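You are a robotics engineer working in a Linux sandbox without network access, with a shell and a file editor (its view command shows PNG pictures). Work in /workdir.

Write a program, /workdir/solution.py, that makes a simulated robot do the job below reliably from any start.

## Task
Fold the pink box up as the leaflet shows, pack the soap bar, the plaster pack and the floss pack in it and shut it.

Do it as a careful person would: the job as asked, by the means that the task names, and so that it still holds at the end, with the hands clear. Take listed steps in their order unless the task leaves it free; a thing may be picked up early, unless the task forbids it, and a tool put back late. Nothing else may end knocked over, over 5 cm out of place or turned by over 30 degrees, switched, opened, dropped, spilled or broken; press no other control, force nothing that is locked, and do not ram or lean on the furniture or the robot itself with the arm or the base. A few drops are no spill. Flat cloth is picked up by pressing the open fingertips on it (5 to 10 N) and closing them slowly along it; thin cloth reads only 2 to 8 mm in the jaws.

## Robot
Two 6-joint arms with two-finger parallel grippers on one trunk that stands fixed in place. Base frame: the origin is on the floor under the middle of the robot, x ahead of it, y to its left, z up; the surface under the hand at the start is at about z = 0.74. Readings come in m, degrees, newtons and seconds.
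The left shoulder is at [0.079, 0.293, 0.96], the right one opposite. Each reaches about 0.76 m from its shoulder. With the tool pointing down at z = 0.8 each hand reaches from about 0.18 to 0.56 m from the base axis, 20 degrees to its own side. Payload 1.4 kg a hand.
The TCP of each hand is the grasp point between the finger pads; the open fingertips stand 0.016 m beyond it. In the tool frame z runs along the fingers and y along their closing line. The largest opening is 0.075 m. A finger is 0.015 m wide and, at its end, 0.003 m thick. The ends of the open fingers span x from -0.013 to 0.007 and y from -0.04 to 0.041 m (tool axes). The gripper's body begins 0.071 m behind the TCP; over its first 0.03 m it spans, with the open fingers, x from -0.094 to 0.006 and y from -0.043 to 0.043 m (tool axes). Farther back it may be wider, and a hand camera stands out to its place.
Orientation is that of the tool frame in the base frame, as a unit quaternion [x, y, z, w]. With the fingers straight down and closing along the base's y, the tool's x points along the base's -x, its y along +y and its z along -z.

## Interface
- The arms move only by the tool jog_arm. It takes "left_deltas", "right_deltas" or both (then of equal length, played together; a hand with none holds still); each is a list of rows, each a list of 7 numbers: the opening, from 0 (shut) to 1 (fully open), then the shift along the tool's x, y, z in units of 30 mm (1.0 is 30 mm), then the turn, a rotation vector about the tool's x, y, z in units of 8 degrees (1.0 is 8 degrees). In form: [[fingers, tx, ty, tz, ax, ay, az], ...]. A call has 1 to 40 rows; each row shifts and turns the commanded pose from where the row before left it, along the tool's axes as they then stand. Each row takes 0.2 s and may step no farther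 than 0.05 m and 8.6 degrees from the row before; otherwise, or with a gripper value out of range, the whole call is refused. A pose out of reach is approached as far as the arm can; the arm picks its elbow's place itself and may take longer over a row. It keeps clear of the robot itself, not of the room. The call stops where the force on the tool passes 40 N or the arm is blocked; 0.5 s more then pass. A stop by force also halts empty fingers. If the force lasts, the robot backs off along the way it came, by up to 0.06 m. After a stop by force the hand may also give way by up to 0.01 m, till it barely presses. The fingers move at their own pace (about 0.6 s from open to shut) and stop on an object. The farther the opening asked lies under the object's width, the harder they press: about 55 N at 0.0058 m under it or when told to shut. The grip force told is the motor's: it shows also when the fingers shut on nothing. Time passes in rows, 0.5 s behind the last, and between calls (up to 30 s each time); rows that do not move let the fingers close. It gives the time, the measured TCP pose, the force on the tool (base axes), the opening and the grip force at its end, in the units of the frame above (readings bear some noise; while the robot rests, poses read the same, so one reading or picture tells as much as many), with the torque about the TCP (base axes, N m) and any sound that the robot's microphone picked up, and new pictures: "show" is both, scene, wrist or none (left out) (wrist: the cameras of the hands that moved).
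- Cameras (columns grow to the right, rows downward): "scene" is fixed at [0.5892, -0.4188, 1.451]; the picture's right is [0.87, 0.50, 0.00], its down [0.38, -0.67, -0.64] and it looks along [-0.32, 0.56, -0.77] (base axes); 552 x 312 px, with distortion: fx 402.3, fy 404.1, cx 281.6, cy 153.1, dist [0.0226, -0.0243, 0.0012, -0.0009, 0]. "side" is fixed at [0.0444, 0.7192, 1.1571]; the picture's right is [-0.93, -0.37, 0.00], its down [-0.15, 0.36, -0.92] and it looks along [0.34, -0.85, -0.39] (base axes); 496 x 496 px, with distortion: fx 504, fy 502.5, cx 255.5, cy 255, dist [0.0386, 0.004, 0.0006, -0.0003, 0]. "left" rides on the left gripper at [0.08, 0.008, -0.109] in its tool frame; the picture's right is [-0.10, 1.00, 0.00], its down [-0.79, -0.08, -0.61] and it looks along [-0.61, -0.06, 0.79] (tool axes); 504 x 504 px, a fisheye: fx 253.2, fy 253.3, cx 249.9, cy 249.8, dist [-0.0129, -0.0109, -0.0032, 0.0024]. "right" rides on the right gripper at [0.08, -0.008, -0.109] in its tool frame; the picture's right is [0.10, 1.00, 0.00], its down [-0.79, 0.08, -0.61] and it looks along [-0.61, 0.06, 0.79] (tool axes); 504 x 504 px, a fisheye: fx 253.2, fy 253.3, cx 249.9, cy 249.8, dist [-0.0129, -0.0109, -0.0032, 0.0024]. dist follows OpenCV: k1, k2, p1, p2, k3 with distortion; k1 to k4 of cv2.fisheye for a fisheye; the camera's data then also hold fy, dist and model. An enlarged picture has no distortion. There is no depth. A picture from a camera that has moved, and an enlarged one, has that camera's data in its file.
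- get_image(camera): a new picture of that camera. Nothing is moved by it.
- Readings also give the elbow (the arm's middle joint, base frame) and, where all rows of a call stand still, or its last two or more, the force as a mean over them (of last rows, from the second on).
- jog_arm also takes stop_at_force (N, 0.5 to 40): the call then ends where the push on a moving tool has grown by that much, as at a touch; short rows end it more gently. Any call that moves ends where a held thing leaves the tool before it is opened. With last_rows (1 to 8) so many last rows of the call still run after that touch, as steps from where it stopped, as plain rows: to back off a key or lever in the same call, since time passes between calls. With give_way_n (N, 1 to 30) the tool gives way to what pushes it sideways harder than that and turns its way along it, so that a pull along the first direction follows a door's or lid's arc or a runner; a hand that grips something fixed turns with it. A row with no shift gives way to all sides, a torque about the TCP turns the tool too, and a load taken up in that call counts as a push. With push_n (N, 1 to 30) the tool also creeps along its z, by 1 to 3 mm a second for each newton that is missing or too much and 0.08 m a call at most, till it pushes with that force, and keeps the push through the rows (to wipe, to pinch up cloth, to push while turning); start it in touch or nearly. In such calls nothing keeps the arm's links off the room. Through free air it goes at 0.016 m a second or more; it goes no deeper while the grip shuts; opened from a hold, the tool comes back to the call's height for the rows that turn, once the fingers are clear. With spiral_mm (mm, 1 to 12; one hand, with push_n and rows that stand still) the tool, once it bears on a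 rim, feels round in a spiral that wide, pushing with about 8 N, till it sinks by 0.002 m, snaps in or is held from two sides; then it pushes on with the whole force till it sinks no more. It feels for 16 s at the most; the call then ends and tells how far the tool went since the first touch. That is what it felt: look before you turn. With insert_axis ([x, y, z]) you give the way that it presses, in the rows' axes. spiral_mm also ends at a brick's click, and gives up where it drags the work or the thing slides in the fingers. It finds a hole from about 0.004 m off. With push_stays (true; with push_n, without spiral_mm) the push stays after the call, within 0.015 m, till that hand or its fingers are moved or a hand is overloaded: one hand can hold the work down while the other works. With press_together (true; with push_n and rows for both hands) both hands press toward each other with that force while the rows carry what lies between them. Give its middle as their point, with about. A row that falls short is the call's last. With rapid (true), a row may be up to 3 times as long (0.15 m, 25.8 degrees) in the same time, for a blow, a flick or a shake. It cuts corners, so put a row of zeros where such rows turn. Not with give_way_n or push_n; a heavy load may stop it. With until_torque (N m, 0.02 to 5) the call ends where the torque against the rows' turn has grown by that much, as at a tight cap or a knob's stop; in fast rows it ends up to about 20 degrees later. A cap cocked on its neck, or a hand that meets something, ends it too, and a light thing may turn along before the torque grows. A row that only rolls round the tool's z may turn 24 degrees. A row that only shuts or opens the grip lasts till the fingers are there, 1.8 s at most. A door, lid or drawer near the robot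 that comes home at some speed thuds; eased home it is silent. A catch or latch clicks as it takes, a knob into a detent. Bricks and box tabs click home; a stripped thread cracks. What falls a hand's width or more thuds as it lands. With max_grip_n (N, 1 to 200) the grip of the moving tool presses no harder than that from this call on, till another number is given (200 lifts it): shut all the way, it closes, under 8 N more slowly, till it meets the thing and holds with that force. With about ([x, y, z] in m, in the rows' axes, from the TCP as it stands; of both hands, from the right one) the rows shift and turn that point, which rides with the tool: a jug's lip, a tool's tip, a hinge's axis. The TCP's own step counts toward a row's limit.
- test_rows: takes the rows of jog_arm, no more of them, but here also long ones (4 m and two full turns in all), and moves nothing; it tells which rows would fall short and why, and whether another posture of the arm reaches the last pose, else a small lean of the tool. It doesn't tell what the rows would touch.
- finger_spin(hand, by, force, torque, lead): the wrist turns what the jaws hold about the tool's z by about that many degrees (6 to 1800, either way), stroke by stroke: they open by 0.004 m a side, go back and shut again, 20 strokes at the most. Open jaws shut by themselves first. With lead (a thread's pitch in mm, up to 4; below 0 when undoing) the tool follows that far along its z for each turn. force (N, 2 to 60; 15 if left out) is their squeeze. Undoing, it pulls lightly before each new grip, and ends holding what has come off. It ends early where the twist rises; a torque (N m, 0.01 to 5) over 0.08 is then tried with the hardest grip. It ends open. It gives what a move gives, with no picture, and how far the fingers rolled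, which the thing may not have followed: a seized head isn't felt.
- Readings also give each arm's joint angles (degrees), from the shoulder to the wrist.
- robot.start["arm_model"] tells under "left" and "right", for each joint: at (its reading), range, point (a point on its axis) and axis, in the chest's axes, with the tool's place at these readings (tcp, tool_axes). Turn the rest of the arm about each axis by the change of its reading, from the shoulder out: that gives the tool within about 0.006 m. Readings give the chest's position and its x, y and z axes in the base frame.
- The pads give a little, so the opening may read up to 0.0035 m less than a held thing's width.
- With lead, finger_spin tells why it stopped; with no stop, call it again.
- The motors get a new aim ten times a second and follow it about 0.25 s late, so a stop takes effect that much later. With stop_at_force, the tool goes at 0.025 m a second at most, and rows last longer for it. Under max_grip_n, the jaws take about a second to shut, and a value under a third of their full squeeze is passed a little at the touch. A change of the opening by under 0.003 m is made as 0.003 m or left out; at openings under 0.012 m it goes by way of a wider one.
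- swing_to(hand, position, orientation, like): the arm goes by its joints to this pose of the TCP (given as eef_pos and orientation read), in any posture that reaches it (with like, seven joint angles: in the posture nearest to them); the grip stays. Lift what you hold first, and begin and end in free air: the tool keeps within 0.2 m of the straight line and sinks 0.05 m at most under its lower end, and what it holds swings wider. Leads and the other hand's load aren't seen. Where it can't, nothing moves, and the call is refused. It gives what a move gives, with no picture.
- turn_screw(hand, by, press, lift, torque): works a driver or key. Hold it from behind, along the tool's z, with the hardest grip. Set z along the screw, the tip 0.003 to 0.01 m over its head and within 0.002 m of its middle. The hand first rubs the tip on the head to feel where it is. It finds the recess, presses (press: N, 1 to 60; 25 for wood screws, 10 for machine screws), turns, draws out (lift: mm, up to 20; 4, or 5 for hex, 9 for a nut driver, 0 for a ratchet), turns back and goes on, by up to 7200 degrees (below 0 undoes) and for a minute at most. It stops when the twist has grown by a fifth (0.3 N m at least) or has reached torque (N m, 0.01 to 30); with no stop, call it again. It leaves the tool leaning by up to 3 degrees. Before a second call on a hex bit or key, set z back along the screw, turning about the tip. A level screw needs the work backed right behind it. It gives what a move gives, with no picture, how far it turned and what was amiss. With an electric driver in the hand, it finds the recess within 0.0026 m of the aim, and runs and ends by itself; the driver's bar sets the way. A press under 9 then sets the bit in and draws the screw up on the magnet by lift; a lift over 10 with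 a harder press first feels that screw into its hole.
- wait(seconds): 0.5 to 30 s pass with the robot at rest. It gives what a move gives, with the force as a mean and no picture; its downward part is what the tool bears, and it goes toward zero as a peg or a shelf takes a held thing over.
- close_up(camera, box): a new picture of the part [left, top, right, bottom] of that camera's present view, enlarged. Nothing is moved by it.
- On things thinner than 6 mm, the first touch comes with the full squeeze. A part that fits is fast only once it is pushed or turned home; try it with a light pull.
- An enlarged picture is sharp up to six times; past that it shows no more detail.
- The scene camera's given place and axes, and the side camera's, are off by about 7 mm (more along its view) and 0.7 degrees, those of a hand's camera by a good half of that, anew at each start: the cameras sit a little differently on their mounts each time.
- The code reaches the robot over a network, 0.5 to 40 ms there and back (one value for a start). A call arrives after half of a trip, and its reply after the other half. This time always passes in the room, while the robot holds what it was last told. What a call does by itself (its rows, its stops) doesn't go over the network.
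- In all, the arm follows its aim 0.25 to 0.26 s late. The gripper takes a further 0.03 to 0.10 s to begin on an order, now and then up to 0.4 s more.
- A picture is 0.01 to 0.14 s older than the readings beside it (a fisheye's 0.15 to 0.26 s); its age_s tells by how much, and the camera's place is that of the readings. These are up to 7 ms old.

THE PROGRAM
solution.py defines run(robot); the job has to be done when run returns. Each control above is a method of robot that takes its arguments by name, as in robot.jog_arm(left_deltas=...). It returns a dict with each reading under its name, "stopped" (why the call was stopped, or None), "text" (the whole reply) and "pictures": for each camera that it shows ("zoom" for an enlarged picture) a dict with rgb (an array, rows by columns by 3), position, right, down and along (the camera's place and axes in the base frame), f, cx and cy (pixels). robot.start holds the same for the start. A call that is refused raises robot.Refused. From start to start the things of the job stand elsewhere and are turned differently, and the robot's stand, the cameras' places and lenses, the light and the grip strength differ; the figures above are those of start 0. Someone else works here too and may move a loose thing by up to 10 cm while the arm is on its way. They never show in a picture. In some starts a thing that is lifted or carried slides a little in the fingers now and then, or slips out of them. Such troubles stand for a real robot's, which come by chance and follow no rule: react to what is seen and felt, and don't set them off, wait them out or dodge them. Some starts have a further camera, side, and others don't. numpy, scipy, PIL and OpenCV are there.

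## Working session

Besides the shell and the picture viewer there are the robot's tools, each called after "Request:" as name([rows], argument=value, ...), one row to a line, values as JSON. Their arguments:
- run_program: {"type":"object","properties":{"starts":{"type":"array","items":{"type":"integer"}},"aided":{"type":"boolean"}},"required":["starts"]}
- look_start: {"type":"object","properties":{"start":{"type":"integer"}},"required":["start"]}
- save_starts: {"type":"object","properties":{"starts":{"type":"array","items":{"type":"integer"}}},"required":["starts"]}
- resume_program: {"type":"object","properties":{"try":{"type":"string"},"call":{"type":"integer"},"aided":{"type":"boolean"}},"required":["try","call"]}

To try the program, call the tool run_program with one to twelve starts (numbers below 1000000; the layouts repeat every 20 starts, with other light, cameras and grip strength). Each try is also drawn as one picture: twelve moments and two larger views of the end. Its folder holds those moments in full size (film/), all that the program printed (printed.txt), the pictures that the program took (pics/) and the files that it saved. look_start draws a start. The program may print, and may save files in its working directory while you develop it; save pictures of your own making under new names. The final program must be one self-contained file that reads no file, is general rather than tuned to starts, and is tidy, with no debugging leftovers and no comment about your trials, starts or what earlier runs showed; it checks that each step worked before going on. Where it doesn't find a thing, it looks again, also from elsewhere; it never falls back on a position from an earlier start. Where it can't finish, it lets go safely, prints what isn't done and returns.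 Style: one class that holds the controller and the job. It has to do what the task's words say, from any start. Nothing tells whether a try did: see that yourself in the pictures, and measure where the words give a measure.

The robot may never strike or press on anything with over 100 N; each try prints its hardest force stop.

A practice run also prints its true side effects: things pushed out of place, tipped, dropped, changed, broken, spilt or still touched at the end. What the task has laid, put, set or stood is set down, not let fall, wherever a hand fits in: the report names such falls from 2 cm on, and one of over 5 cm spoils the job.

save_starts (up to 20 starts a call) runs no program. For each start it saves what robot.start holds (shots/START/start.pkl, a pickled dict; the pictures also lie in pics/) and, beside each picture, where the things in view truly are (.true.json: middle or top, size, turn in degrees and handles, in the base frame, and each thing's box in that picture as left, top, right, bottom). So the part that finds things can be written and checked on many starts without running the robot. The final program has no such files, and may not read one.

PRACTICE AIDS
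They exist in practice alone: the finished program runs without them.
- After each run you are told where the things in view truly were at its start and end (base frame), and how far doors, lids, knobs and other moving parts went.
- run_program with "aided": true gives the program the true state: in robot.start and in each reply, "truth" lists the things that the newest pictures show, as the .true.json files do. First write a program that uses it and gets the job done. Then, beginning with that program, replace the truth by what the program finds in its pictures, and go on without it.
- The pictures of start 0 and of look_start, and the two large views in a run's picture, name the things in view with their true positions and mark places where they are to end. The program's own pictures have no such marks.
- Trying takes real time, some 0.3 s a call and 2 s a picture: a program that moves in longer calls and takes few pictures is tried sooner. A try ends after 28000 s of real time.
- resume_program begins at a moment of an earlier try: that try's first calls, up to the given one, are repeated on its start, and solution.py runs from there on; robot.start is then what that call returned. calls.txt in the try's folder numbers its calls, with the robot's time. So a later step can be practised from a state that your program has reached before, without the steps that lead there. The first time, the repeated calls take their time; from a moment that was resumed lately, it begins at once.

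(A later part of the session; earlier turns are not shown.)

```bash
cd /workdir; cat src/30_fold.py
```

```text
    # ---------------------------------------------------------------- folding

    def calibrate(self):
        """Show the blank to each hand's camera from the postures in which the hand will work."""
        views = [((20, 30, 105), 40, 15), ((0, 60, 55), 90, 25), ((-50, -20, 55), 90, 20), ((60, 0, 55), 80, 30), ((0, 40, 65), 0, 10)]
        for end in (1, -1):
            self.park(self.hand_at(end))
        for end in (1, -1):
            hand = self.hand_at(end)
            for number, ((x, y, z), yaw, lean) in enumerate(views):
                aims = [self.aim((x + out, end * y, z), stance(-end * yaw, lean), OPENING) for out in range(0, 100, 10)]
                aim = next((aim for aim in aims if self.leeway(aim, ROBOT_PLATE) > 20), aims[-1])
                self.travel(hand, aim._replace(pose=self.leaning(hand, aim.pose)), 60)
                self.look(hand, fingertips=number < 3)
            self.park(hand)

    def press_on(self, hand, x, y, axes, force=21):
        """Hold the card down on the table with the shut fingers."""
        point = np.array([x, y, 3])
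        for share in (1, 0.75):
            self.travel(hand, self.aim(point - 55 * axes[:, 2], axes))
            self.move(hand, [self.aim(point - 12 * axes[:, 2], axes)], 20)
            if self.move(hand, [self.aim(point, axes), self.aim(point, axes, force=-share * force * UP)], 10):
                return
        raise Failed(f"the {hand} hand cannot hold the card down")

    def pinch_lean(self, hand, name, edge, yaw, width=62, least=0):
        """The least lean with which the hand can pinch up this edge; None if there is none."""
        outward = crease_of(name)[1]
        outer, inside = round(outward @ turn(UP, yaw) @ Y), edge + (4 - width) * outward + 3 * UP
        for lean in range(least, 35, 5):
            aims = [self.aim(inside, stance(yaw, lean, outer * roll), width, -outer) for roll in (-3, 36)]
            if self.within_reach(hand, aims):
                return lean
        return None

    def pinch_lift(self, hand, name, edge, yaw, width, least_lean):
        """Pinch a lying panel's edge against a fingertip pressed on the card, and roll the hand to lift it."""
        outward = crease_of(name)[1]
        outer, beyond = round(outward @ turn(UP, yaw) @ Y), edge + 4 * outward
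        inside, lean = beyond - width * outward + 3 * UP, self.pinch_lean(hand, name, edge, yaw, width, least_lean)
        if lean is None:
            raise Failed(f"the {name} is out of reach")
        level = stance(yaw, lean, -outer * 2.8)
        self.travel(hand, self.aim(beyond + 14 * UP, level, width, outer))
        self.look(hand)
        poised = self.aim(beyond + 7 * UP, level, width, outer)
        self.move(hand, [poised])
        self.settle(hand, poised)
        down = 0.15 * X * (outward[0] < 0) - UP
        if self.move(hand, [self.aim(beyond, level, width, outer, -3 * UP), self.aim(inside, level, width, -outer, 20 * down, -6 * UP)], 6):
            width = self.jaws(hand, 2, 17)
            inside = np.r_[self.fingertip(hand, -outer)[:2], 3]
            rolled = [self.aim(inside, stance(yaw, lean, outer * roll), width, -outer, 24 * down, 4 * UP) for roll in (10, 18, 26, 34)]
            if hand not in self.adrift and self.move(hand, [aim._replace(width=2) for aim in rolled], 10):
                self.wait(1)
                self.move(hand, [self.aim(inside + 2 * UP, stance(yaw, lean, outer * 34), width, -outer)._replace(width=2)])
        self.jaws(hand, width + 4)
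        self.ease(hand, 40)

    def folded(self, name, point):
        """Where a point of the flat blank now is in the box frame."""
        return carry(np.linalg.inv(box_frame(self.state)) @ panel_poses(self.state)[0][name], np.multiply(point, MM)) / MM

    def start_fold(self, hand, names, edge, yaw, width=62, least_lean=0):
        """Pinch up the lying panels, of which the last bears the edge, until the edge stays off the table."""
        outer = round(crease_of(names[-1])[1] @ turn(UP, yaw) @ Y)
        for _ in range(5):
            self.pinch_lift(hand, names[-1], edge, yaw, width, least_lean)
            for name in names:
                self.expect(name, self.angle(name) + 8 / len(names), 10 / len(names))
            self.unsettle(3, 1)
            self.travel(hand, self.aim(edge + 55 * UP, stance(yaw, 22), OPENING, outer), 50)
            self.look(hand)
            if self.folded(names[-1], edge)[2] > 11:
                return
        raise Failed(f"the {names[-1]} does not come off the table")

    def overfold(self, hand, name, edge, yaw, top, lean=28):
        """Push a started panel over past upright with the pad of the outer finger, so that its crease sets."""
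        point, outward = crease_of(name)
        length = (edge - point) @ outward
        hinge = edge - length * outward
        outer, axes = round(outward @ turn(UP, yaw) @ Y), stance(yaw, lean)

        def place(angle):
            c, s = polar(angle)
            if angle <= 90:
                return hinge + (1.5 + length * c) * outward + max(length * s - 9, 3) * UP
            return hinge + ((length - 9) * c + 1.5 * s) * outward + (1.5 + (length - 9) * s - 1.5 * c) * UP

        def pad(angle, clear=0.0, push=0.0):
            c, s = polar(angle)
            preload = np.clip((70 - angle) / 30, 0, 1)
            force = push * (c * UP - s * outward - preload * (c * outward + s * UP))
            return self.aim(place(angle) + clear * outward, axes, length + 14, outer, force)

        self.travel(hand, pad(self.angle(name), 9))
        self.look(hand)
        self.move(hand, [pad(angle, 0, 4) for angle in np.linspace(self.angle(name), 70, 4)], 6)
        push = 4.0
        for angle in np.r_[np.arange(80, top, 10), top, top]:
            self.move(hand, [pad(angle, 0, push)], 8)
            c, s = polar(angle)
            lag = (place(angle) - self.fingertip(hand, outer)) @ (c * UP - s * outward)
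            push = np.clip(push + 0.12 * lag, 2, 12)
        self.wait(4)
        rest = 0.65 * (top - 10)
        self.move(hand, [pad(angle) for angle in np.linspace(top, rest, 4)] + [pad(rest, 16)], 8)
        self.expect(name, rest, 6)

    def raise_side(self, side):
        """Fold the far (1) or the near (-1) side up."""
        name = SIDE[side] + " side"
        end = -1
        pusher, holder = self.hand_at(end), self.hand_at(-end)
        edge = np.array([side * 135.4, end * 55, 0])
        self.start_fold(pusher, [name], edge, -end * 90)
        self.press_on(holder, side * 15, -end * 52, stance(end * 90, 33))
        self.overfold(pusher, name, edge, -end * 90, 136)
        self.ease(holder)
        self.unsettle(2, 1)
        self.look(pusher)
        self.park(holder)
        if self.angle(name) < 65:
            raise Failed(f"the {name} does not stay up")
        return pusher

    def on_side(self, side, along, height):
        """The point of a side wall's plane at this height."""
        c, s = polar(self.angle(SIDE[side] + " side"))
        return np.array([side * (86.5 + (height - 1.5) * c / s), along, height])

    def grip_wall(self, hand, point, axes, force=25, width=36):
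        """Take a standing wall between the fingers."""
        self.travel(hand, self.aim(point - 40 * axes[:, 2], axes, width))
        self.move(hand, [self.aim(point, axes, width)], 15)
        self.settle(hand, self.aim(point, axes, width), 1.5 * MM)
        if self.jaws(hand, 0, force) < 0.8:
            raise Failed("the wall is not between the fingers")

    def side_grip(self, side, end, along, lean, height):
        """The point and the tool axes with which the hand at that end grips a side."""
        return self.on_side(side, end * along, height), stance(-end * 90, lean, -end * side * (88 - self.angle(SIDE[side] + " side")))

    def hold_upright(self, hand, side, along, axes, force=15):
        """Grip a side so that it stands square, and press the box onto the table by it."""
        point = np.array([side * 86.5, along, 20])
        self.grip_wall(hand, point, axes, 40, 52)
        self.move(hand, [self.aim(point, axes, force=-force * UP)], 8)

    def let_go(self, hand, width=36, back=45):
        """Open the fingers and draw them back along their length."""
        self.jaws(hand, width)
        self.move(hand, [Aim(self.tool(hand) @ frame(-back * MM * UP, np.eye(3)), width, ())], 20)

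    def sliding(self, place, aim):
        """The aim, carried along with the box on its way to a place (x, y, yaw)."""
        start = box_frame(self.state)
        change = place - self.state[[0, 1, 3]]
        change[2] = (change[2] + np.pi) % (2 * np.pi) - np.pi
        path = []
        for share in np.linspace(0, 1, 7):
            x, y, yaw = self.state[[0, 1, 3]] + share * change
            motion = box_frame([x, y, self.state[2], yaw, self.state[HANDED]]) @ np.linalg.inv(start)
            path.append(Aim(motion @ aim.pose, aim.width, [(force, carry(motion, point)) for force, point in aim.pushes]))
        return path

    def shift_box(self, side, place):
        """Slide the box to a place by a side that stands."""
        for lean, end in product((10, 20, 30), (-1, 1)):
            hand, (point, axes) = self.hand_at(end), self.side_grip(side, end, 10, lean, 29)
            if self.within_reach(hand, self.sliding(place, self.aim(point - 45 * axes[:, 2], axes))[::3]):
                break
        self.park(self.hand_at(-end))
        self.grip_wall(hand, point, axes)
        self.move(hand, self.sliding(place, self.aim(point + 2 * UP, axes)), 12)
        self.state[[0, 1, 3]] = place
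        self.move(hand, [self.aim(point, axes)])
        self.unsettle(4, 2)
        self.let_go(hand)
        self.look(hand)
        return hand

    def drag_blank(self, place):
        """Slide the flat blank to a place with two fingertips on its base."""
        hand, point, axes = self.hands_for(self.state)[0], np.array([0, 0, 3]), stance(0, 24)
        pull = 4 * box_frame(self.state)[:3, :3].T @ unit([*(place[:2] - self.state[:2]), 0])
        self.travel(hand, self.aim(point + 15 * UP, axes, 70))
        self.move(hand, [self.aim(point, axes, 70, force=-12 * UP)], 6)
        self.move(hand, self.sliding(place, self.aim(point, axes, 70, force=pull - 12 * UP)), 10)
        self.state[[0, 1, 3]] = *carry(self.tool(hand), TIP * MM)[:2], place[2]
        self.unsettle(6, 5)
        self.ease(hand, 90)
        self.look(hand)
        return hand

    def fold_sides(self):
        first = 1 if self.state[0] < 0.36 else -1
        if self.pinch_lean(self.hand_at(-1), SIDE[first] + " side", np.array([first * 135.4, -55, 0]), 90) is None:
            self.make_room("blank", 0)
            first = 1 if self.state[0] < 0.36 else -1
        self.raise_side(first)
        self.make_room(SIDE[-first] + " side", first)
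        self.raise_side(-first)

    def fold_ear(self, side, end):
        """Sweep an ear inward past square with the shut fingers, while the other hand holds its wall."""
        name = f"{SIDE[side]} {END[end]} ear"
        sweeper, holder = self.hand_at(end), self.hand_at(-end)
        hinge, axes = self.on_side(side, end * 78.3, 27), stance(-end * 90, 33)

        def tip(angle, clear, push=0.0):
            c, s = polar(angle)
            along, ahead = np.array([-side * s, end * c, 0]), np.array([-side * c, -end * s, 0])
            return self.aim(hinge + 38 * along - clear * ahead, axes, force=push * ahead)

        self.travel(sweeper, tip(self.angle(name), 22), 80)
        self.grip_wall(holder, *self.side_grip(side, -end, 52, 34, 24))
        self.move(sweeper, [tip(angle, 6, 1.5) for angle in np.r_[np.arange(self.angle(name), 145, 20), 152]], 8)
        self.wait(3)
        self.move(sweeper, [tip(135, 8), tip(110, 12)], 10)
        self.ease(sweeper, 55)
        self.let_go(holder)
        self.expect(name, 85, 10)
        self.unsettle(2, 1)
        self.look(sweeper)

    def fold_ears(self):
        for side in (1, -1):
            for end in (1, -1):
                self.fold_ear(side, end)

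    def trace(self, hand, finger, x, path):
        """Lead a fingertip through a table of places in a plane across the front wall."""
        rows = [[np.interp(place, range(len(path)), column) for column in np.transpose(path)] for place in np.arange(0, len(path) - 0.9, 0.5)]
        self.follow(hand, [self.aim((x, y, z), stance(0, lean, roll), width, finger, ahead * Y + up * UP)
                           for y, z, lean, roll, width, ahead, up in rows])

    def hook_inner_wall(self, hand, x=-18):
        """Get under the inner wall's edge and push it over, leaning on the edge so that the front wall stays low."""
        edge = self.folded("inner wall", (x, -184.2, 0))[1]
        scoop = stance(0, 0, 40)
        start = self.aim((x, edge - 10, 5), scoop)
        self.travel(hand, start, 70)
        self.settle(hand, start)
        self.move(hand, [self.aim((x, edge - 8, 2), scoop, force=-UP), self.aim((x, edge + 11, 3), scoop, force=Y)], 6)
        self.trace(hand, 1, x, HOOK)
        self.wait(2)
        self.move(hand, [self.aim((x, y, z), stance(0, 0, -15)) for y, z in ((-125, 66), (-155, 70), (-165, 100))], 10)

    def roll_front(self, hand, x=-58):
        """Keep the front wall up with one finger, and press the inner wall over the ears with the other."""
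        y, z, _, roll = ROLL[0][:4]
        self.move(hand, [self.aim((x, y - 20, z + up), stance(0, 0, roll), OPENING, -1) for up in (70, 5)])
        self.trace(hand, -1, x, ROLL)

    def lock_front(self, roller, holder, x=-60):
        """Squeeze the rolled wall square and bear on its ridge with the palm until both tabs click home."""
        def bear(force, width):
            pose = self.aim((x, -83, 23), stance(0, -27), width, -1).pose
            aim = Aim(pose, width, [(-force * UP, carry(pose, [-0.09, 0, -0.065]))])
            return self.move(roller, [aim], 5) or self.move(roller, [aim], 5)

        self.move(roller, [self.aim((x, -83, 24), stance(0, -24, 1), 20, -1, -6 * UP)], 6)
        bear(13, 20)
        self.ease(holder, 3)
        self.let_go(holder)
        self.clicks = 0
        for width in (9.0, 9.0, 8.4, 9.4, 8.8, 8.0, 9.2):
            self.jaws(roller, 14)
            self.jaws(roller, width)
            for force in (24, 31, 6, 31):
                bear(force, width)
                self.wait(2 if force > 20 else 0.5)
                if self.clicks >= 2:
                    break
            bear(10, width)
            if self.clicks >= 2:
                break
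        self.jaws(roller, 18)
        self.move(roller, [Aim(self.tool(roller), 18, ())])
        self.let_go(roller, 40, 60)
        if self.clicks < 2:
            raise Failed("the inner wall's tabs do not click into the base")
        for name, degrees in (("front wall", 89.5), ("wall top", 81), ("inner wall", 98.5), ("far side", 88.8), ("near side", 88.8),
                              ("far front ear", 89.6), ("near front ear", 89.6)):
            self.expect(name, degrees, 0.7)
        self.unsettle(4, 3)
        self.look(roller)

    def fold_front(self):
        roller, holder = self.hand_at(-1), self.hand_at(1)
        self.start_fold(roller, ["wall top", "inner wall"], np.array([0, -184.2, 0]), 0, 69, 20)
        self.hold_upright(holder, -1, 45, stance(-90, 34, 3), 20)
        self.hook_inner_wall(roller)
        self.roll_front(roller)
        self.lock_front(roller, holder)
```

```bash
cd /workdir; cat src/40_lid.py src/45_pack.py dev/full.py dev/a1.py dev/tail.py
```

```text
    def crease_on_lid(self, name, edge, yaw, top, lean):
        """Fold a wing or the flap up from the lying lid, which the other hand holds down in line with the push."""
        pusher, holder = self.hand_at(1), self.hand_at(-1)
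        self.park(holder)
        self.start_fold(pusher, [name], edge, yaw, 54)
        self.press_on(holder, 0, 187, stance(0, 0, 40))
        self.overfold(pusher, name, edge, yaw, top, lean)
        self.withdraw(holder)
        self.unsettle(2, 1)
        self.look(pusher)
        self.park(holder)

    def fold_wing(self, side):
        self.crease_on_lid(SIDE[side] + " wing", np.array([side * 122.8, 228, 0]), -90, 156, 30)

    def fold_flap(self):
        self.crease_on_lid("flap", np.array([0, 324, 0]), 0, 110, 8)

    def fold_lid(self):
        self.make_room("far wing", 1)
        self.fold_flap()
        self.fold_wing(1)
        self.make_room("near wing", 1)
        self.fold_wing(-1)

    def lift_lid(self, hand, top=60):
        """Take the flap and swing the lid and the back wall up by it, so that a finger fits under them."""
        flap = self.angle("flap")

        def grip(angle):
            (c, s), (cf, sf) = polar(angle), polar(angle + flap)
            return np.array([0, 81.6 + 202 * c + 17 * cf, 1.5 + 202 * s + 17 * sf]), stance(0, 20, angle + flap - 90)

        def held(angle, pull):
            c, s = polar(angle)
            return self.aim(*grip(angle), force=pull * np.array([0, c - s, s + c]))

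        self.grip_wall(hand, *grip(0), 25, 30)
        self.move(hand, [held(angle, 1.5) for angle in np.linspace(5, top, 8)], 12)
        self.wait(4)
        self.move(hand, [held(angle, 0) for angle in np.linspace(top, 0.65 * (top - 20), 4)], 12)
        self.let_go(hand, 30, 35)
        self.expect("back wall", 0.65 * (top - 25), 6)
        self.expect("lid", 0, 3)

    def behind_lid(self, angle, radius, width, push=0.0, roll=-68):
        """Aim that sets the upper fingertip behind the lid, at an angle and a radius about the back wall's crease."""
        c, s = polar(angle)
        point = np.array([0, 81.6 + radius * c + 3 * s, 1.5 + radius * s - 3 * c])
        return self.aim(point, stance(0, 10, roll), width, -1, push * np.array([0, -s, 0.5 * c]))

    def raise_back(self):
        """Stand the back wall up, with the lid on it, while the other hand holds the base down."""
        lifter, holder = self.hand_at(1), self.hand_at(-1)
        self.park(lifter)
        self.press_on(holder, 0, 15, stance(90, 33), 18)
        self.lift_lid(lifter)
        self.travel(lifter, self.behind_lid(14, 255, 26), 150)
        path = (14, 178), (30, 178), (46, 170), (48, 110), (52, 72)
        self.move(lifter, [self.behind_lid(angle, radius, 26) for angle, radius in path], 12)
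        self.follow(lifter, [self.behind_lid(angle, 66, 26, 3) for angle in (65, 78, 88, 92)])
        self.wait(5)
        self.move(lifter, [self.behind_lid(angle, radius, 26) for angle, radius in ((85, 66), (60, 68), (40, 85), (20, 255))], 15)
        self.expect("back wall", 43, 6)
        self.expect("lid", 2, 5)
        self.ease(holder, 70)
        self.unsettle(3, 2)
        self.look(holder)

    def over_lid(self, lid, push=0.0, width=60):
        """Aim that backs the back wall with one fingertip and holds the lid that far above level with the other."""
        c, s = polar(lid)
        lower = np.array([0, 84.6, 44])
        roll = lid + np.degrees(np.arcsin((3 + 6.5 * c - 3 * s) / width))
        return self.aim(lower, stance(0, 10, -roll), width, 1, -push * Y, 2.3 * np.array([0, -s, -c]))

    def on_flap(self, lid, flap, clear=0.0):
        """A point outside the flap, and the way into it there, with the lid that far above level."""
        c, s = polar(flap - lid)
        inward = np.array([0, s, -c])
        hinge = np.array([0, 81.6, 50.5]) + 152.9 * np.array([0, -1, 1]) * np.r_[0, polar(lid)]
        return hinge + 30 * np.array([0, -c, -s]) - (2.5 + clear) * inward, inward

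    def lower_lid(self, closer, tucker):
        """Bring the lid over with its wings inside the sides, while the other hand backs the front wall."""
        cradle = stance(0, 10, 52)

        def backing(down, ahead):
            return self.aim((0, -78, 53), cradle, 11, 1, ahead * Y - down * UP)

        self.travel(tucker, self.aim((0, -90, 66), cradle, 11, 1))
        self.settle(tucker, self.aim((0, -81, 58), cradle, 11, 1))
        self.move(tucker, [backing(2, 0), backing(9, 2)], 8)
        self.travel(closer, self.behind_lid(20, 255, 26), 190)
        self.move(closer, [self.behind_lid(angle, radius, 26) for angle, radius in ((30, 150), (40, 90), (50, 70))], 15)
        self.follow(closer, [self.behind_lid(angle, 66, 26, 2.5) for angle in (65, 78, 90)])
        self.follow(closer, [self.over_lid(lid, 1, width) for lid, width in ((64, 40), (60, 60), (52, 60), (45, 60), (38, 60), (31, 60), (24, 60))])
        self.move(closer, [self.over_lid(24, 0.5)], 6)
        self.withdraw(tucker, 45)

    def tuck_flap(self, closer, tucker):
        """Fold the flap in past square while the lid comes down, so that it enters behind the inner wall."""
        tuck = stance(0, 10, 35)
        self.move(tucker, [self.aim((0, -118, 105), tuck)])
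        point, inward = self.on_flap(24, 60, 8)
        self.move(tucker, [self.aim(point, tuck)])
        backed, offset = self.fingertip(closer, 1)[1], np.zeros(3)
        for lid, flap, push in ((24, 70, 1), (23, 84, 2), (22, 98, 3), (21, 110, 3.5), (17, 109, 3.5), (13.5, 106, 3.5)):
            point, inward = self.on_flap(lid, flap, -0.8 * push)
            self.move_both({tucker: [self.aim(point + offset, tuck, force=push * unit(inward + Y))], closer: [self.over_lid(lid, 0.4 * push)]}, 5)
            point[1] += self.fingertip(closer, 1)[1] - backed
            offset = np.clip(offset + 0.7 * (point - self.fingertip(tucker)), -15, 15)
        self.move_both({tucker: [self.aim(point + (0, -14, 2), tuck)], closer: [self.over_lid(9, 0)]}, 5)

    def press_home(self, closer, tucker):
        top = stance(0, 10, 30)
        self.move(tucker, [self.aim((0, -100, 100), top), self.aim((0, -50, 95), top)])
        self.move_both({tucker: [self.aim((0, -55, 70), top, force=-2 * UP), self.aim((0, -58, 52), top, force=-8 * UP)],
                        closer: [self.over_lid(6), self.over_lid(1)]}, 6)
        self.wait(5)
        self.ease(closer, 60)
        self.ease(tucker, 50)

    def shut(self):
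        closer, tucker = self.hand_at(1), self.hand_at(-1)
        self.park(closer, 200)
        self.lower_lid(closer, tucker)
        self.tuck_flap(closer, tucker)
        self.press_home(closer, tucker)

    # ---------------------------------------------------------------- packing

    def in_slot(self, name, lean, height, force=None):
        """Aim over a thing's place in the box; the hand leans less than it is asked to where its camera needs the room."""
        while lean > 8 and self.leeway(self.aim((*SLOTS[name], 7), stance(0, lean)), ROBOT_PLATE) < 15:
            lean -= 4
        return self.aim((*SLOTS[name], height), stance(0, lean), force=force)

    def plan_grasp(self, name, place, obstacles, margin):
        """A hand, yaw and lean with which the thing can be taken across its width at this place and set in the box."""
        for lean, hand in product((20, 15, 25, 30), self.hands_for(place)):
            out = np.r_[unit(place[:2] - self.foot(hand)), 0]
            yaw = place[2] + np.pi * (out @ turn(UP, np.degrees(place[2])) @ X < 0)
            for yaw in (yaw, yaw + np.pi):
                aims = [self.over_good(place + out * margin * MM, yaw, lean, height, GOODS[name][1] + 18) for height in (4, 72)]
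                if (self.within_reach(hand, aims + [self.in_slot(name, lean, height) for height in (7, 72)])
                        and min(self.leeway(aim, obstacles) for aim in aims) > 2 + margin / 2):
                    return hand, yaw, lean
        return None

    def handy_place(self, name, obstacles):
        """The nearest place to which a thing can be slid so that a hand can take it."""
        start = self.goods[name]
        moves = np.array(list(product(np.arange(-150, 46, 15) * MM, np.arange(-120, 121, 30) * MM, np.radians([0, 20, -20, 40, -40]))))
        for move in sorted(moves, key=lambda move: np.linalg.norm(move * (1, 1, 0.08))):
            tops = [self.top_of(name, start + share * move) for share in (0.4, 0.7, 1)]
            nearest = [np.linalg.norm(top[:, None, :2] - obstacles[obstacles[:, 2] < top[0, 2] + 0.02, :2], axis=-1).min() for top in tops]
            if (min(nearest) > 12 * MM and tops[-1][:, 0].max() < self.row_end + 5 * MM
                    and self.plan_grasp(name, start + move, obstacles, 15)):
                return start + move
        raise Failed(f"there is no place at which the {name} could be taken")

    def bring_within_reach(self):
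        """Slide those things nearer that could not be taken where they lie once the lid is up."""
        for name in sorted(self.goods, key=lambda name: abs(self.goods[name][1] - self.state[1])):
            for _ in range(3):
                lying, self.state[FOLD["back wall"]] = self.state[FOLD["back wall"]], np.radians(45)
                obstacles, self.state[FOLD["back wall"]] = self.obstacles(name), lying
                if self.plan_grasp(name, self.goods[name], obstacles, 5) is None:
                    self.drag(name, self.handy_place(name, obstacles))

    def grasp(self, name):
        """Take a thing between the fingers. Returns the hand, its yaw and its lean."""
        obstacles = self.obstacles(name)
        for _ in range(8):
            plan = self.plan_grasp(name, self.goods[name], obstacles, 0)
            if plan is None:
                self.drag(name, self.handy_place(name, obstacles))
                continue
            hand, yaw, lean = plan
            yaw -= self.goods[name][2]
            self.go_over(hand, self.over_good(self.goods[name], self.goods[name][2] + yaw, lean, 72, OPENING))
            if not self.sight(hand, name):
                continue
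            place, width = self.goods[name], GOODS[name][1]
            above, down = (self.over_good(place, place[2] + yaw, lean, height, width + 18) for height in (30, 4))
            if not self.within_reach(hand, [above, down]):
                continue
            self.move(hand, [above], 20)
            self.settle(hand, above, 1.5 * MM)
            self.move(hand, [down], 8)
            self.settle(hand, down, 1.5 * MM)
            if abs(self.jaws(hand, 0, 10) - width) < 10:
                return hand, place[2] + yaw, lean
            self.jaws(hand, width + 18)
            self.ease(hand, 60)
        raise Failed(f"the {name} cannot be taken")

    def carry_path(self, name, hand, yaw, lean):
        """The lowest way from where a thing is held to over its place in the box that keeps the hand off the lid."""
        place, box, obstacles = self.goods[name], box_frame(self.state), self.obstacles(name)
        turned = (np.arctan2(box[1, 0], box[0, 0]) - yaw + np.pi) % (2 * np.pi) - np.pi
        paths = []
        for height, level, share in product((72, 95), (40, 10), (0.2, 0, 0.4)):
            beside = place[:2] - max(box[:2, 1] @ (place[:2] - box[:2, 3]) - level * MM, 0) * box[:2, 1]
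            lifted = self.over_good(place, yaw, lean, 72, 0), self.over_good(beside, yaw + share * turned, lean, height, 0)
            poses = [self.leaning(hand, aim.pose) for aim in lifted] + [self.in_slot(name, lean, 72).pose]
            room = min(self.leeway(Aim(between(a, b, part), 50, ()), obstacles) for a, b in zip(poses, poses[1:]) for part in np.linspace(0.1, 1, 10))
            paths.append((min(room, 10), [Aim(pose, 0, ()) for pose in poses]))
        return max(paths, key=lambda path: path[0])[1]

    def put_in(self, name, hand, yaw, lean):
        """Carry the held thing over the far side, and set it down in the box. Returns whether it stayed in the fingers."""
        width = self.width(hand)
        if self.move(hand, self.carry_path(name, hand, yaw, lean), 20) and self.width(hand) > width - 6:
            self.look(hand)
            over = self.in_slot(name, lean, 35)
            if self.move(hand, [self.in_slot(name, lean, 66), over], 12):
                self.settle(hand, over, 1.5 * MM)
                self.move(hand, [self.in_slot(name, lean, 7, force=-1.5 * UP)], 6)
        held = self.width(hand) > width - 6
        self.jaws(hand, width + 8)
        self.move(hand, [self.drawn_back(Aim(self.tool(hand), width + 8, ()), 0, up) for up in (3, 75)], 15)
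        return held

    def is_packed(self, name):
        rim = carry(np.linalg.inv(box_frame(self.state)), self.top_of(name)) / MM
        return np.abs(rim[:, 0]).max() < 78 and -68 < rim[:, 1].min() and rim[:, 1].max() < 78

    def pack_good(self, name):
        for _ in range(4):
            hand, yaw, lean = self.grasp(name)
            held = self.put_in(name, hand, yaw, lean)
            self.goods[name] = np.r_[carry(self.tool(hand), TIP * MM)[:2], self.state[3]]
            self.move(hand, [Aim(self.leaning(hand, self.drawn_back(Aim(self.tool(hand), 0, ()), 0, 15).pose), OPENING, ())])
            self.sight(hand, name)
            if held and self.is_packed(name):
                self.packed[name] = self.goods.pop(name)
                return
        raise Failed(f"the {name} does not stay in the box")

    def pack(self):
        for name in sorted(self.goods, key=lambda name: abs(self.goods[name][1] - self.state[1])):
            self.pack_good(name)
def stages(s):
    def first():
        s.find_blank();s.calibrate();s.survey();print('edge %.0f'%(s.table_edge*1000),s.goods_err(GOODS))
    def room():
        s.make_room('packing',1);s.bring_within_reach()
    def end():
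        s.shut()
        for h in HANDS:s.park(h)
        s.wait(5);s.look('scene');print(s.goods_err(GOODS))
    return [('cal',first),('sides',s.fold_sides),('ears',s.fold_ears),('front',s.fold_front),('lid',s.fold_lid),('room',room),('back',s.raise_back),('packed',s.pack),('end',end)]
def go(s,after=None,until=None):
    L=stages(s);names=[n for n,_ in L]
    for n,f in L[names.index(after)+1 if after else 0:]:
        try:f()
        except Failed:
            import traceback;s.say('at fail');print([x.name for x in traceback.extract_tb(__import__('sys').exc_info()[2])][1:]);raise
        s.ckpt(n)
        if n==until:break
def run(robot):
    s=fresh(robot);s.truth(robot.start);go(s)


_run=run
def run(robot):
    try: _run(robot)
    except Failed as e: print('FAILED',e)
    finally:
        if type(robot).__name__!='Mock': print(' '*2600)
```

```bash
cd /workdir; cat dev/harness.py lg.sh dev/jl.py mk20.sh; ls runs | tail -20; ls runs/051_start5; nproc; free -g
```

```text
import pickle, time, inspect
np.set_printoptions(precision=1, suppress=True, linewidth=190)
SHORT={'far side':'FS','near side':'NS','far front ear':'ff','near front ear':'nf','far back ear':'fb','near back ear':'nb','front wall':'FW','wall top':'WT','inner wall':'IW','back wall':'BW','lid':'LID','far wing':'fw','near wing':'nw','flap':'FL'}
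def truth_name(k,handed):
    f,n=('right','left') if handed>0 else ('left','right')
    return k.replace('far',f).replace('near ',n+' ').replace('wing','lid wing').replace('flap','lid flap')
class Dev(BoxPacker):
    verbose=1;cheat=False;finger=0;clicks=0;adrift=set()
    def truth(s,r=None):
        d=s.__dict__.setdefault('known',{})
        d.update({t['name'].replace('pink box ',''):t for t in (r or s.reading).get('truth',[])});return d
    def true_shape(s):
        t=s.truth();b=t.get('pink box');sh=s.state[:SHAPE].copy()
        if b is None or s.mock:return sh
        sh[:2]=b['centre'][:2];sh[3]=np.radians(b['yaw'])
        for k in SHORT:
            n=truth_name(k,sh[HANDED])
            if n in t:sh[FOLD[k]]=np.radians(t[n]['now'])
        return sh
    @property
    def mock(s): return type(s.robot.r).__name__=='Mock'
    def say(s,tag,*hands):
        if s.mock:return
        t=s.truth();b=t.get('pink box');o='%5.1f #%d %s:'%(s.reading['time'],s.robot.n,tag)
        for h in hands:o+=' %s%s w%.1f g%.0f F%s'%(h[0].upper(),s.fingertip(h,s.finger),s.width(h),s.reading[h+'_grip_force'],np.round(s.reading[h+'_force']).astype(int))
        if b:
            sh=s.true_shape();o+=' box(%.0f %.0f %.1f t%.0f)'%(sh[0]*1000,sh[1]*1000,b['yaw'],b['tilt'])
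            o+=' '+' '.join('%s%.0f'%(SHORT[k],np.degrees(sh[FOLD[k]])) for k in SHORT if abs(sh[FOLD[k]])>0.015)
        ex=[l for l in s.reading['text'].split('\n') if not l.startswith(('left_','right_','chest','time','stops so','left joints','right joints','truth'))]
        print(o,*[e[:200] for e in ex])
    def box_from_truth(s):
        t=s.truth(s.robot.start)['pink box'];s.state[:5]=t['centre'][0],t['centre'][1],0.74,np.radians(t['yaw']),np.sign(np.cos(np.radians(t['yaw'])))
    def caller(s):
        own={n for n in dir(Dev) if n in Dev.__dict__}|{'move','move_both','jog','travel','settle','ease','follow','trace'}
        for f in inspect.stack(0)[2:]:
            if f.function not in own and not f.function.startswith('<'):return f.function
    def jog(s,steps,**k):
        if s.mock:s.robot.r.tag=s.caller()
        q0={h:s.read_joints(h) for h in steps};r=super().jog(steps,**k)
        if not s.mock:
            with open('jogs.pkl','ab') as f:pickle.dump(dict(n=s.robot.n,who=s.caller(),ok=r,q0=q0,steps=steps,reading={k:v for k,v in s.reading.items() if k not in('pictures','text','truth')}),f)
        if s.verbose>1 or not r or 'heard' in s.reading:s.say(s.caller(),*steps)
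        return r
    split=False
    def move(s,hand,aims,*a,**k):
        if not s.split:return super().move(hand,aims,*a,**k)
        return all([super(Dev,s).move(hand,[aim],*a,**k) for aim in aims])
    def look(s,name,*a,**k):
        if s.mock:return s.robot.start['pictures'][name]
        s.before={k:(v.copy() if hasattr(v,'copy') else v) for k,v in s.__dict__.items() if k in('state','covariance','joints','slack')}
        t0=s.tool(name) if name in HANDS else None
        p=super().look(name,*a,**k)
        sh=s.true_shape();d=s.state[:SHAPE]-sh;d[3]=(d[3]+np.pi)%(2*np.pi)-np.pi
        pickle.dump(dict(s.before,name=name,picture=p,true=sh,after=s.state.copy(),reading={k:v for k,v in s.reading.items() if k not in('pictures','text')},model=s.model,chest=s.chest,mount=s.mount),open('look_%03d.pkl'%s.robot.n,'wb'))
        if s.verbose:print('   look #%d %s %s: err%s %.1f'%(s.robot.n,name,s.caller(),d[:3]*1000,np.degrees(d[3])),*['%s%+.0f'%(SHORT[k],np.degrees(d[FOLD[k]])) for k in SHORT if abs(d[FOLD[k]])>0.025],'' if t0 is None else 'hand%s'%((s.tool(name)-t0)[:3,3]*1000))
        if s.cheat:
            for k in SHORT:s.state[FOLD[k]]=sh[FOLD[k]]
        return p
    def goods_err(s,names):
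        t=s.truth();o=[]
        for g in names:
            p={**s.goods,**s.packed}[g]
            if g in t:o.append('%s(%.0f %.0f %.0f) true(%.0f %.0f %.0f %.0f t%d)'%(g[:4],p[0]*1000,p[1]*1000,np.degrees(p[2]),*np.array(t[g]['centre'])*1000,t[g]['yaw'],t[g]['tilt']))
        return ' '.join(o)
    def search_good(s,name,*a,**k):
        r=super().search_good(name,*a,**k);s.score=r[1];return r
    def sight(s,hand,name):
        r=super().sight(hand,name);print('   sight #%d %s %s sc%.2f %s'%(s.robot.n,s.caller(),r,s.score,s.goods_err([name])));return r
    def view(s,name):
        v=super().view(name);pickle.dump(dict(v=tuple(v),state=s.state,goods=s.goods,T=s.truth()),open('view_%03d.pkl'%s.robot.n,'wb'));return v
    def shift_box(s,side,place):
        print('   shift to',place*[1000,1000,57.3]);r=super().shift_box(side,place);s.say('shifted');return r
    def drag(s,name,target):
        print('   drag',name,'to',target*[1000,1000,57.3]);return super().drag(name,target)
    def zoom(s,cam,P,w):
        if s.mock:return
        P=carry(box_frame(s.state),np.array(P)*MM);p=s.robot.start['pictures'][cam]
        c=s.camera(cam,p)[0];u=project(p,c,P);k=p['f']*w*MM/((P-c[:3,3])@c[:3,2])/2;H,W=p['rgb'].shape[:2];ky=k*H/W
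        return s.robot.close_up(camera=cam,box=[int(max(0,u[0]-k)),int(max(0,u[1]-ky)),int(min(W,u[0]+k)),int(min(H,u[1]+ky))])
    def ckpt(s,tag):
        if s.mock:return
        s.say('CKPT '+tag)
        d={k:v for k,v in s.__dict__.items() if k not in('robot',)};d['start0']=s.robot.start;d['n']=s.robot.n
        pickle.dump(d,open('ck_%s.pkl'%tag,'wb'))
class Count:
    def __init__(s,r,n=0): s.r=r;s.n=n;s.start=r.start;s.Refused=r.Refused
    def __getattr__(s,k):
        def f(**kw):
            s.n+=1;return getattr(s.r,k)(**kw)
        return f
def fresh(robot,cls=None):
    s=(cls or Dev)(Count(robot))
    if s.mock:robot.bind(s)
    return s
def resume(robot,path,cls=None):
    d=pickle.load(open('/workdir/runs/%s/ck_%s.pkl'%tuple(path.split(':')),'rb'));s=object.__new__(cls or Dev);st=d.pop('start0');n=d.pop('n');s.__dict__.update(d);s.robot=Count(robot,n);s.robot.start=st
    if s.mock:robot.r=dict(s.reading);robot.bind(s)
    return s
#!/bin/bash
# lg.sh RUN [grep -v pattern]
cd /workdir; grep -v '^ *$' runs/$1/printed.txt | sed -E 's/FS(8[89]|9[0-2]) NS(8[89]|9[0-2]) ff(89|9[01]) nf(89|9[01]) //; s/FW(89|90) WT(79|8[0-9]) IW(9[0-9]|10[01]) ?//; s/fb(88|89|9[01]) nb(88|89|9[01]) ?//; s/  +/ /g; s/\[ /[/g' | cut -c1-${W:-200}
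import pickle,sys,numpy as np
np.set_printoptions(precision=1,suppress=True)
f=open('runs/%s/jogs.pkl'%sys.argv[1],'rb');a,b=int(sys.argv[2]),int(sys.argv[3])
while True:
    try:d=pickle.load(f)
    except EOFError:break
    r=d['reading']
    if a<=d['n']<=b:print(d['n'],d['who'],*['%s %s w%.1f F%s g%.0f'%(h[0],np.array(r[h+'_eef_pos'])*1000,r[h+'_width']*1000,np.round(r[h+'_force']),r[h+'_grip_force']) for h in d['steps']],r.get('heard',''),r['stopped'] or '')
#!/bin/bash
cd /workdir; ./mk.sh dev/m.py && (python3 mock.py $1 0 1 2 3 4 5 6 7 8 9 > /tmp/m1.txt 2>&1 & python3 mock.py $1 10 11 12 13 14 15 16 17 18 19 > /tmp/m2.txt 2>&1; wait); cat /tmp/m1.txt /tmp/m2.txt | sed 's/  near:.*//' | grep -v '^FAILED\|^$' | tr -d '\n' | sed 's/start /\n/g; s/  */ /g' | cut -c1-330
044_start9
045_start9
046_start9
047_start9
048_start9
049_start9
050_start1
050_start10
050_start11
050_start13
050_start15
050_start2
050_start3
050_start4
050_start6
050_start8
051_start3
051_start4
051_start5
051_start9
calls.txt
ck_cal.pkl
ck_ears.pkl
ck_sides.pkl
film
film.png
jogs.pkl
look_007.pkl
look_009.pkl
look_011.pkl
look_013.pkl
look_015.pkl
look_018.pkl
look_020.pkl
look_022.pkl
look_024.pkl
look_026.pkl
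look_028.pkl
look_030.pkl
look_032.pkl
look_035.pkl
look_037.pkl
look_040.pkl
look_052.pkl
look_054.pkl
look_066.pkl
look_071.pkl
look_084.pkl
look_094.pkl
look_097.pkl
look_110.pkl
look_112.pkl
look_125.pkl
look_130.pkl
look_143.pkl
look_157.pkl
look_169.pkl
look_182.pkl
look_193.pkl
look_195.pkl
look_208.pkl
look_210.pkl
look_223.pkl
pics
printed.txt
solution.py
view_003.pkl
view_004.pkl
view_005.pkl
2
               total        used        free      shared  buff/cache   available
Mem:               3           0           3           0           0           3
Swap:              0           0           0
```

```bash
cd /workdir; W=230 ./lg.sh 051_start5 | sed -n 1,200p | tail -n +14
```

```text
 look #35 right look_down: err[-6.1 2.9 0. ] 0.6 hand[-0.7 1. 2.4]
 look #37 right look_down: err[-6. 3. 0.] 0.6 hand[-0.7 0.8 -1.7]
edge 190 soap(541 213 -82) true(549 208 750 98 t0) plas(521 64 -73) true(529 59 749 -75 t0) flos(539 -91 80) true(548 -97 749 -102 t0)
 58.6 #38 CKPT cal: box(329 -15 7.0 t0) 
 look #40 right pinch_lift: err[-6. 3.2 0. ] 0.6 hand[0.4 0.7 4. ]
 look #52 right start_fold: err[-4.9 3.8 0. ] 1.1 hand[0.6 0.5 -0. ]
 look #54 right pinch_lift: err[-5.5 3.9 0. ] 1.2 hand[1. -0.4 1.6]
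 look #66 right start_fold: err[-5.1 3.3 0. ] 1.2 hand[0.6 0.4 -0.4]
 look #71 right overfold: err[-4.7 3.1 0. ] 1.2 hand[-0.2 0.2 0.1]
 look #84 right raise_side: err[-4. 5. 0.] 1.1 hand[1.2 0.2 0.3]
 shift to [365. -30. 0.]
 look #94 right make_room: err[-10.6 4.5 0. ] 0.1 hand[0.9 -1. -1.8]
156.4 #94 shifted: box(372 -34 -1.0 t0) FS74
 look #97 right pinch_lift: err[-8.6 3.3 0. ] 0.4 hand[-3.2 -2. -0.5]
 look #110 right start_fold: err[-6.9 2.4 0. ] 0.8 hand[-0.1 -0.8 -0.2]
 look #112 right pinch_lift: err[-7.1 2.5 0. ] 0.9 hand[0.2 0.1 0.2]
 look #125 right start_fold: err[-7.3 3.9 0. ] 1.0 hand[-0.3 -0.3 -0.2]
 look #130 right overfold: err[-6.7 3.4 0. ] 1.0 hand[-0.1 -0.6 -0. ]
 look #143 right raise_side: err[-7.5 3.7 0. ] 0.3 hand[-0.3 0.2 -0.2]
242.9 #144 CKPT sides: box(377 -34 0.0 t0) FS74 NS78
 look #157 left fold_ear: err[-6.7 2.8 0. ] 0.3 fb-10 hand[-0.8 -0.1 -0.1]
 look #169 right fold_ear: err[-5.6 3.8 0. ] 0.5 ff-12 fb-2 hand[0.4 0.6 0.3]
 look #182 left fold_ear: err[-7.6 3. 0. ] 1.2 ff-12 nb-7 hand[-0.9 0.6 -0.7]
 look #193 right fold_ear: err[-7.3 4.8 0. ] 1.0 ff-11 nf-6 nb-6 hand[-0.1 0.4 0.8]
332.2 #193 CKPT ears: box(380 -32 0.0 t0) FS74 NS78 ff94 nf95 fb85 nb90
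 look #195 right pinch_lift: err[-7. 4.3 0. ] 0.8 ff-11 nf-6 nb-6 hand[0.6 1.1 0.4]
 look #208 right start_fold: err[-5.9 3.2 0. ] 0.5 ff-11 nf-6 nb-6 hand[-0.1 0.4 -0.4]
 look #210 right pinch_lift: err[-5.5 3.3 0. ] 0.5 ff-11 nf-5 nb-6 hand[0.6 0.3 0.4]
 look #223 right start_fold: err[-5.3 2.5 0. ] 0.2 ff-11 nf-4 nb-5 IW-3 hand[-0.3 0.1 -0.7]
454.7 #277 let_go: L[-91.6 74.2 58.6] w36.3 g0 F[1 0 0] box(372 -32 -3.0 t0) FS83 NS83 ff89 nf89 fb85 nb90 FW87 WT12 IW105 stopped in row 3 (right hand): the force on the tool passed its limit at 40 N (the readings are from after 
458.5 #280 bear: R[-105.9 -71.5 75.9] w10.0 g0 F[0 1 3] box(363 -30 -5.0 t0) FS83 NS78 ff88 nf89 fb85 nb90 FW76 WT10 IW87 stopped in row 7 (right hand): the held thing left the tool; the commanded pose is now the measured one
467.5 #283 bear: R[-114.6 -78. 82.6] w10.0 g1 F[1 1 6] box(363 -30 -5.0 t0) FS83 NS78 ff97 nf92 fb85 nb90 FW70 WT11 IW89 stopped in row 4 (right hand): the force on the tool passed its limit at 42 N (the readings are from after th
473.2 #284 bear: R[-118.3 -89.7 87.2] w10.0 g0 F[-1 2 8] box(360 -34 -6.0 t0) FS83 NS81 ff100 nf91 fb85 nb90 FW63 WT12 IW96 stopped in row 26 (right hand): the force on the tool passed its limit at 43 N (the readings are from afte
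483.9 #288 bear: R[-113.1 -100.6 85. ] w10.0 g0 F[-1 1 8] box(376 -39 -5.0 t0) FS83 NS79 ff100 nf95 fb85 nb90 FW60 WT12 IW97 stopped in row 13 (right hand): the force on the tool passed its limit at 42 N (the readings are from aft
489.4 #289 bear: R[-113.9 -93.4 84.9] w10.0 g0 F[-2 1 6] box(384 -43 -4.0 t0) FS83 NS79 ff106 nf97 fb85 nb90 FW69 WT12 IW92 stopped in row 25 (right hand): the force on the tool passed its limit at 41 N (the readings are from afte
503.7 #296 bear: R[-101.7 -90.3 73.9] w8.1 g0 F[-1 0 5] box(404 -48 0.0 t0) FS83 NS79 ff107 nf97 fb85 nb90 FW72 WT12 IW91 stopped in row 3 (right hand): the force on the tool passed its limit at 43 N (the readings are from after t
508.8 #297 bear: R[-104.1 -86.1 74.8] w8.1 g0 F[-2 1 5] box(411 -51 1.0 t0) FS83 NS78 ff105 nf96 fb85 nb90 FW71 WT12 IW91 stopped in row 23 (right hand): the force on the tool passed its limit at 41 N (the readings are from after 
518.9 #301 bear: R[-96.8 -84.8 65.6] w8.1 g1 F[-1 1 8] box(426 -54 3.0 t0) FS83 NS78 ff98 nf96 fb85 nb90 FW65 WT12 IW92 stopped in row 13 (right hand): the force on the tool passed its limit at 42 N (the readings are from after th
524.0 #302 bear: R[-106.7 -89. 73. ] w8.1 g1 F[0 1 10] box(425 -55 3.0 t0) FS83 NS79 ff96 nf93 fb85 nb90 FW59 WT12 IW96 stopped in row 23 (right hand): the force on the tool passed its limit at 42 N (the readings are from after th
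537.8 #309 bear: R[-98.8 -94.3 67.3] w8.5 g0 F[0 0 7] box(439 -62 5.0 t0) FS83 NS79 ff99 nf95 fb85 nb90 FW59 WT12 IW97 stopped in row 4 (right hand): the force on the tool passed its limit at 41 N (the readings are from after the 
542.8 #310 bear: R[-109.9 -92.4 76. ] w8.5 g0 F[-2 1 10] box(440 -61 5.0 t0) FS83 NS79 ff98 nf96 fb85 nb90 FW60 WT12 IW95 stopped in row 23 (right hand): the force on the tool passed its limit at 41 N (the readings are from after 
553.3 #314 bear: R[-106.5 -87. 70.9] w8.1 g0 F[-2 0 8] box(453 -64 8.0 t0) FS83 NS79 ff98 nf97 fb85 nb90 FW68 WT12 IW93 stopped in row 14 (right hand): the force on the tool passed its limit at 42 N (the readings are from after th
558.5 #315 bear: R[-106.4 -76.6 64.9] w8.1 g0 F[-1 0 0] box(457 -69 9.0 t0) FS83 NS79 ff98 nf97 fb85 nb90 FW52 WT8 IW66 stopped in row 24 (right hand): the force on the tool passed its limit at 42 N (the readings are from after th
661.5 #365 at fail: box(513 -68 16.0 t7) FS83 NS40 ff94 nf91 fb85 nb90 FW51 WT7 IW64 nw2
['fold_front', 'lock_front']
FAILED the inner wall's tabs do not click into the base
```

```bash
cd /workdir; python3 dev/jl.py 051_start5 210 280; ls runs/051_start5/film
```

```text
211 pinch_lift r [ 375.6 -187.8  760.8] w68.8 F[-0. -0. -0.] g0  
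212 pinch_lift r [ 377.4 -186.1  761.4] w68.8 F[-0. -0. -0.] g0  
213 pinch_lift r [ 379.9 -185.4  763.3] w68.8 F[-0. -0.  0.] g0  
214 pinch_lift r [ 379.3 -185.9  763.4] w68.8 F[0. 1. 0.] g0  
215 pinch_lift r [ 369.3 -190.2  750.4] w68.8 F[-1. -0. 28.] g0  
216 jaws r [ 369.4 -192.   750.2] w58.1 F[-1. -1. 29.] g13  
217 pinch_lift r [ 374.8 -174.2  769.1] w48.1 F[ 0. -1. 21.] g15  
219 pinch_lift r [ 367.9 -179.6  770.8] w28.1 F[-2. -0.  1.] g0  
220 jaws r [ 368.2 -185.6  777.5] w61.8 F[-1. -0.  4.] g0  
221 pinch_lift r [ 366.7 -189.   813.6] w62.2 F[ 0.  1. -0.] g0  
222 start_fold r [ 377.4 -178.3  806.9] w75.1 F[1. 0. 0.] g0  
224 grip_wall l [290.5  28.7 819. ] w52.5 F[-0. -0.  0.] g0  
225 grip_wall l [289.9   6.3 785.4] w52.5 F[-1.  0. -0.] g0  
226 grip_wall l [289.9   6.3 783.2] w52.5 F[ 1. -0.  1.] g0  
227 jaws l [291.6   4.9 783.9] w2.2 F[ 0.  0. -1.] g34  
228 hold_upright l [282.7   9.3 778.4] w2.2 F[ 1. -2. 20.] g34  
229 hook_inner_wall r [ 367.  -238.4  755.3] w0.0 F[0. 1. 0.] g41  
230 hook_inner_wall r [ 366.6 -237.2  755.1] w0.0 F[-0.  0.  0.] g40  
231 hook_inner_wall r [ 361.8 -235.5  753.8] w0.0 F[-0. -0. -0.] g40  
232 hook_inner_wall r [ 365.1 -236.4  756. ] w0.0 F[ 1.  0. -2.] g41  
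233 hook_inner_wall r [ 366.9 -219.5  751.8] w0.0 F[ 1. -4.  1.] g40  
234 hook_inner_wall r [ 366.9 -211.2  775.1] w0.0 F[ 2. -2. -1.] g40  
235 hook_inner_wall r [ 367.4 -201.4  790.8] w0.0 F[-1. -3. -1.] g40  
236 hook_inner_wall r [ 367.1 -192.3  803.4] w0.0 F[-0. -1. -1.] g40  
237 hook_inner_wall r [ 367.2 -179.5  814.2] w0.0 F[ 1. -2. -1.] g40  
238 hook_inner_wall r [ 367.7 -163.5  825.7] w0.0 F[ 1. -3.  3.] g40  
239 hook_inner_wall r [ 367.2 -151.1  824.4] w0.0 F[ 0. -3.  2.] g41  
240 hook_inner_wall r [ 366.  -134.4  817.3] w0.0 F[-1. -4.  2.] g40  
241 hook_inner_wall r [ 363.1 -133.   816.8] w0.0 F[-0. -5.  2.] g40  
242 hook_inner_wall r [ 362.5 -127.2  814.3] w0.0 F[ 3. -2.  2.] g40  
243 hook_inner_wall r [ 361.6 -124.9  812. ] w0.0 F[-0. -2.  2.] g40  
244 hook_inner_wall r [ 360.8 -122.2  810.1] w0.0 F[-1. -1.  1.] g40  
246 hook_inner_wall r [ 363.3 -193.4  850.5] w0.0 F[-1.  1.  0.] g40  
247 roll_front r [ 324.9 -195.3  786.2] w75.1 F[-0.  1. -0.] g0  
248 roll_front r [ 326.3 -175.7  780.5] w75.1 F[ 0. -2.  1.] g0  
249 roll_front r [ 325.1 -161.2  783.1] w75.1 F[ 1. -0. -1.] g0  
250 roll_front r [ 324.9 -149.4  787.1] w75.1 F[-0.  0. -0.] g0  
251 roll_front r [ 325.3 -146.8  792.4] w75.1 F[ 0. -1. -1.] g0  
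252 roll_front r [ 326.  -143.   796.9] w75.1 F[ 0. -2. -1.] g0  
253 roll_front r [ 326.2 -141.   799.6] w75.1 F[-0. -2. -2.] g0  
254 roll_front r [ 326.3 -138.6  803. ] w75.1 F[-1. -4. -2.] g1  
255 roll_front r [ 326.6 -131.9  810.4] w75.1 F[ 1. -4. -2.] g0  
256 roll_front r [ 326.6 -125.7  814.5] w75.1 F[ 0. -3. -1.] g0  
257 roll_front r [ 326.9 -119.4  815.7] w75.1 F[-0. -4.  1.] g0  
258 roll_front r [ 326.9 -113.4  816.4] w75.1 F[ 2. -4. -1.] g0  
259 roll_front r [ 326.3 -110.   814.7] w75.1 F[ 0. -4.  1.] g0  
260 roll_front r [ 326.  -105.3  813.3] w75.1 F[ 1. -4. -0.] g0  
261 roll_front r [ 323.6 -105.1  808.5] w65.1 F[-0. -2. -2.] g1  
262 roll_front r [ 324.5 -106.1  805.1] w56.2 F[-1. -3. -1.] g1  
263 roll_front r [ 325.  -100.2  804.9] w50.7 F[-0. -2.  0.] g0  
264 roll_front r [325.1 -94.6 806.2] w47.7 F[ 1. -7.  6.] g0  
265 roll_front r [325.7 -92.9 805.9] w43.7 F[-2. -6. 12.] g5  
266 roll_front r [326.4 -92.1 804. ] w40.0 F[-2. -8. 16.] g7  
267 roll_front r [327.5 -92.5 802.4] w37.7 F[-0. -6. 20.] g12  
268 roll_front r [328.6 -92.5 801.4] w36.3 F[-1. -7. 22.] g23  
269 roll_front r [329.5 -95.1 802.3] w32.6 F[ 1. -4. 21.] g25  
270 roll_front r [330.4 -97.9 803.3] w28.1 F[ 2. -3. 19.] g25  
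271 roll_front r [ 331.3 -100.2  804.2] w24.8 F[ 1. -1. 18.] g32  
272 roll_front r [ 332.  -103.7  805. ] w20.7 F[ 2. -1. 20.] g36  
273 lock_front r [ 330.4 -100.   806.4] w21.5 F[ 3. -3. 18.] g15  
274 bear r [ 327.8 -100.5  805.4] w21.5 F[ 8. -2. 24.] g15  
275 lock_front l [284.6   9.6 783.3] w2.2 F[ 0. -1.  1.] g34  
276 jaws l [284.7   9.9 783.4] w36.3 F[0. 0. 0.] g0  
277 let_go l [286.5  36.6 821.2] w36.3 F[ 1. -0. -0.] g0  stopped in row 3 (right hand): the force on the tool passed its limit at 40 N (the readings are from after the stop); the commanded pose is now the measured one
278 jaws r [ 304.3 -101.1  809.6] w13.3 F[2. 0. 4.] g5  
279 jaws r [ 304.1 -101.1  809.7] w11.5 F[ 0. -2.  5.] g22  
280 bear r [ 287.5 -103.3  824.8] w10.0 F[-0.  1.  3.] g0  stopped in row 7 (right hand): the held thing left the tool; the commanded pose is now the measured one
00_0s.png
01_24s.png
02_59s.png
03_83s.png
04_107s.png
05_154s.png
06_198s.png
07_280s.png
08_349s.png
09_433s.png
10_595s.png
11_662s.png
```

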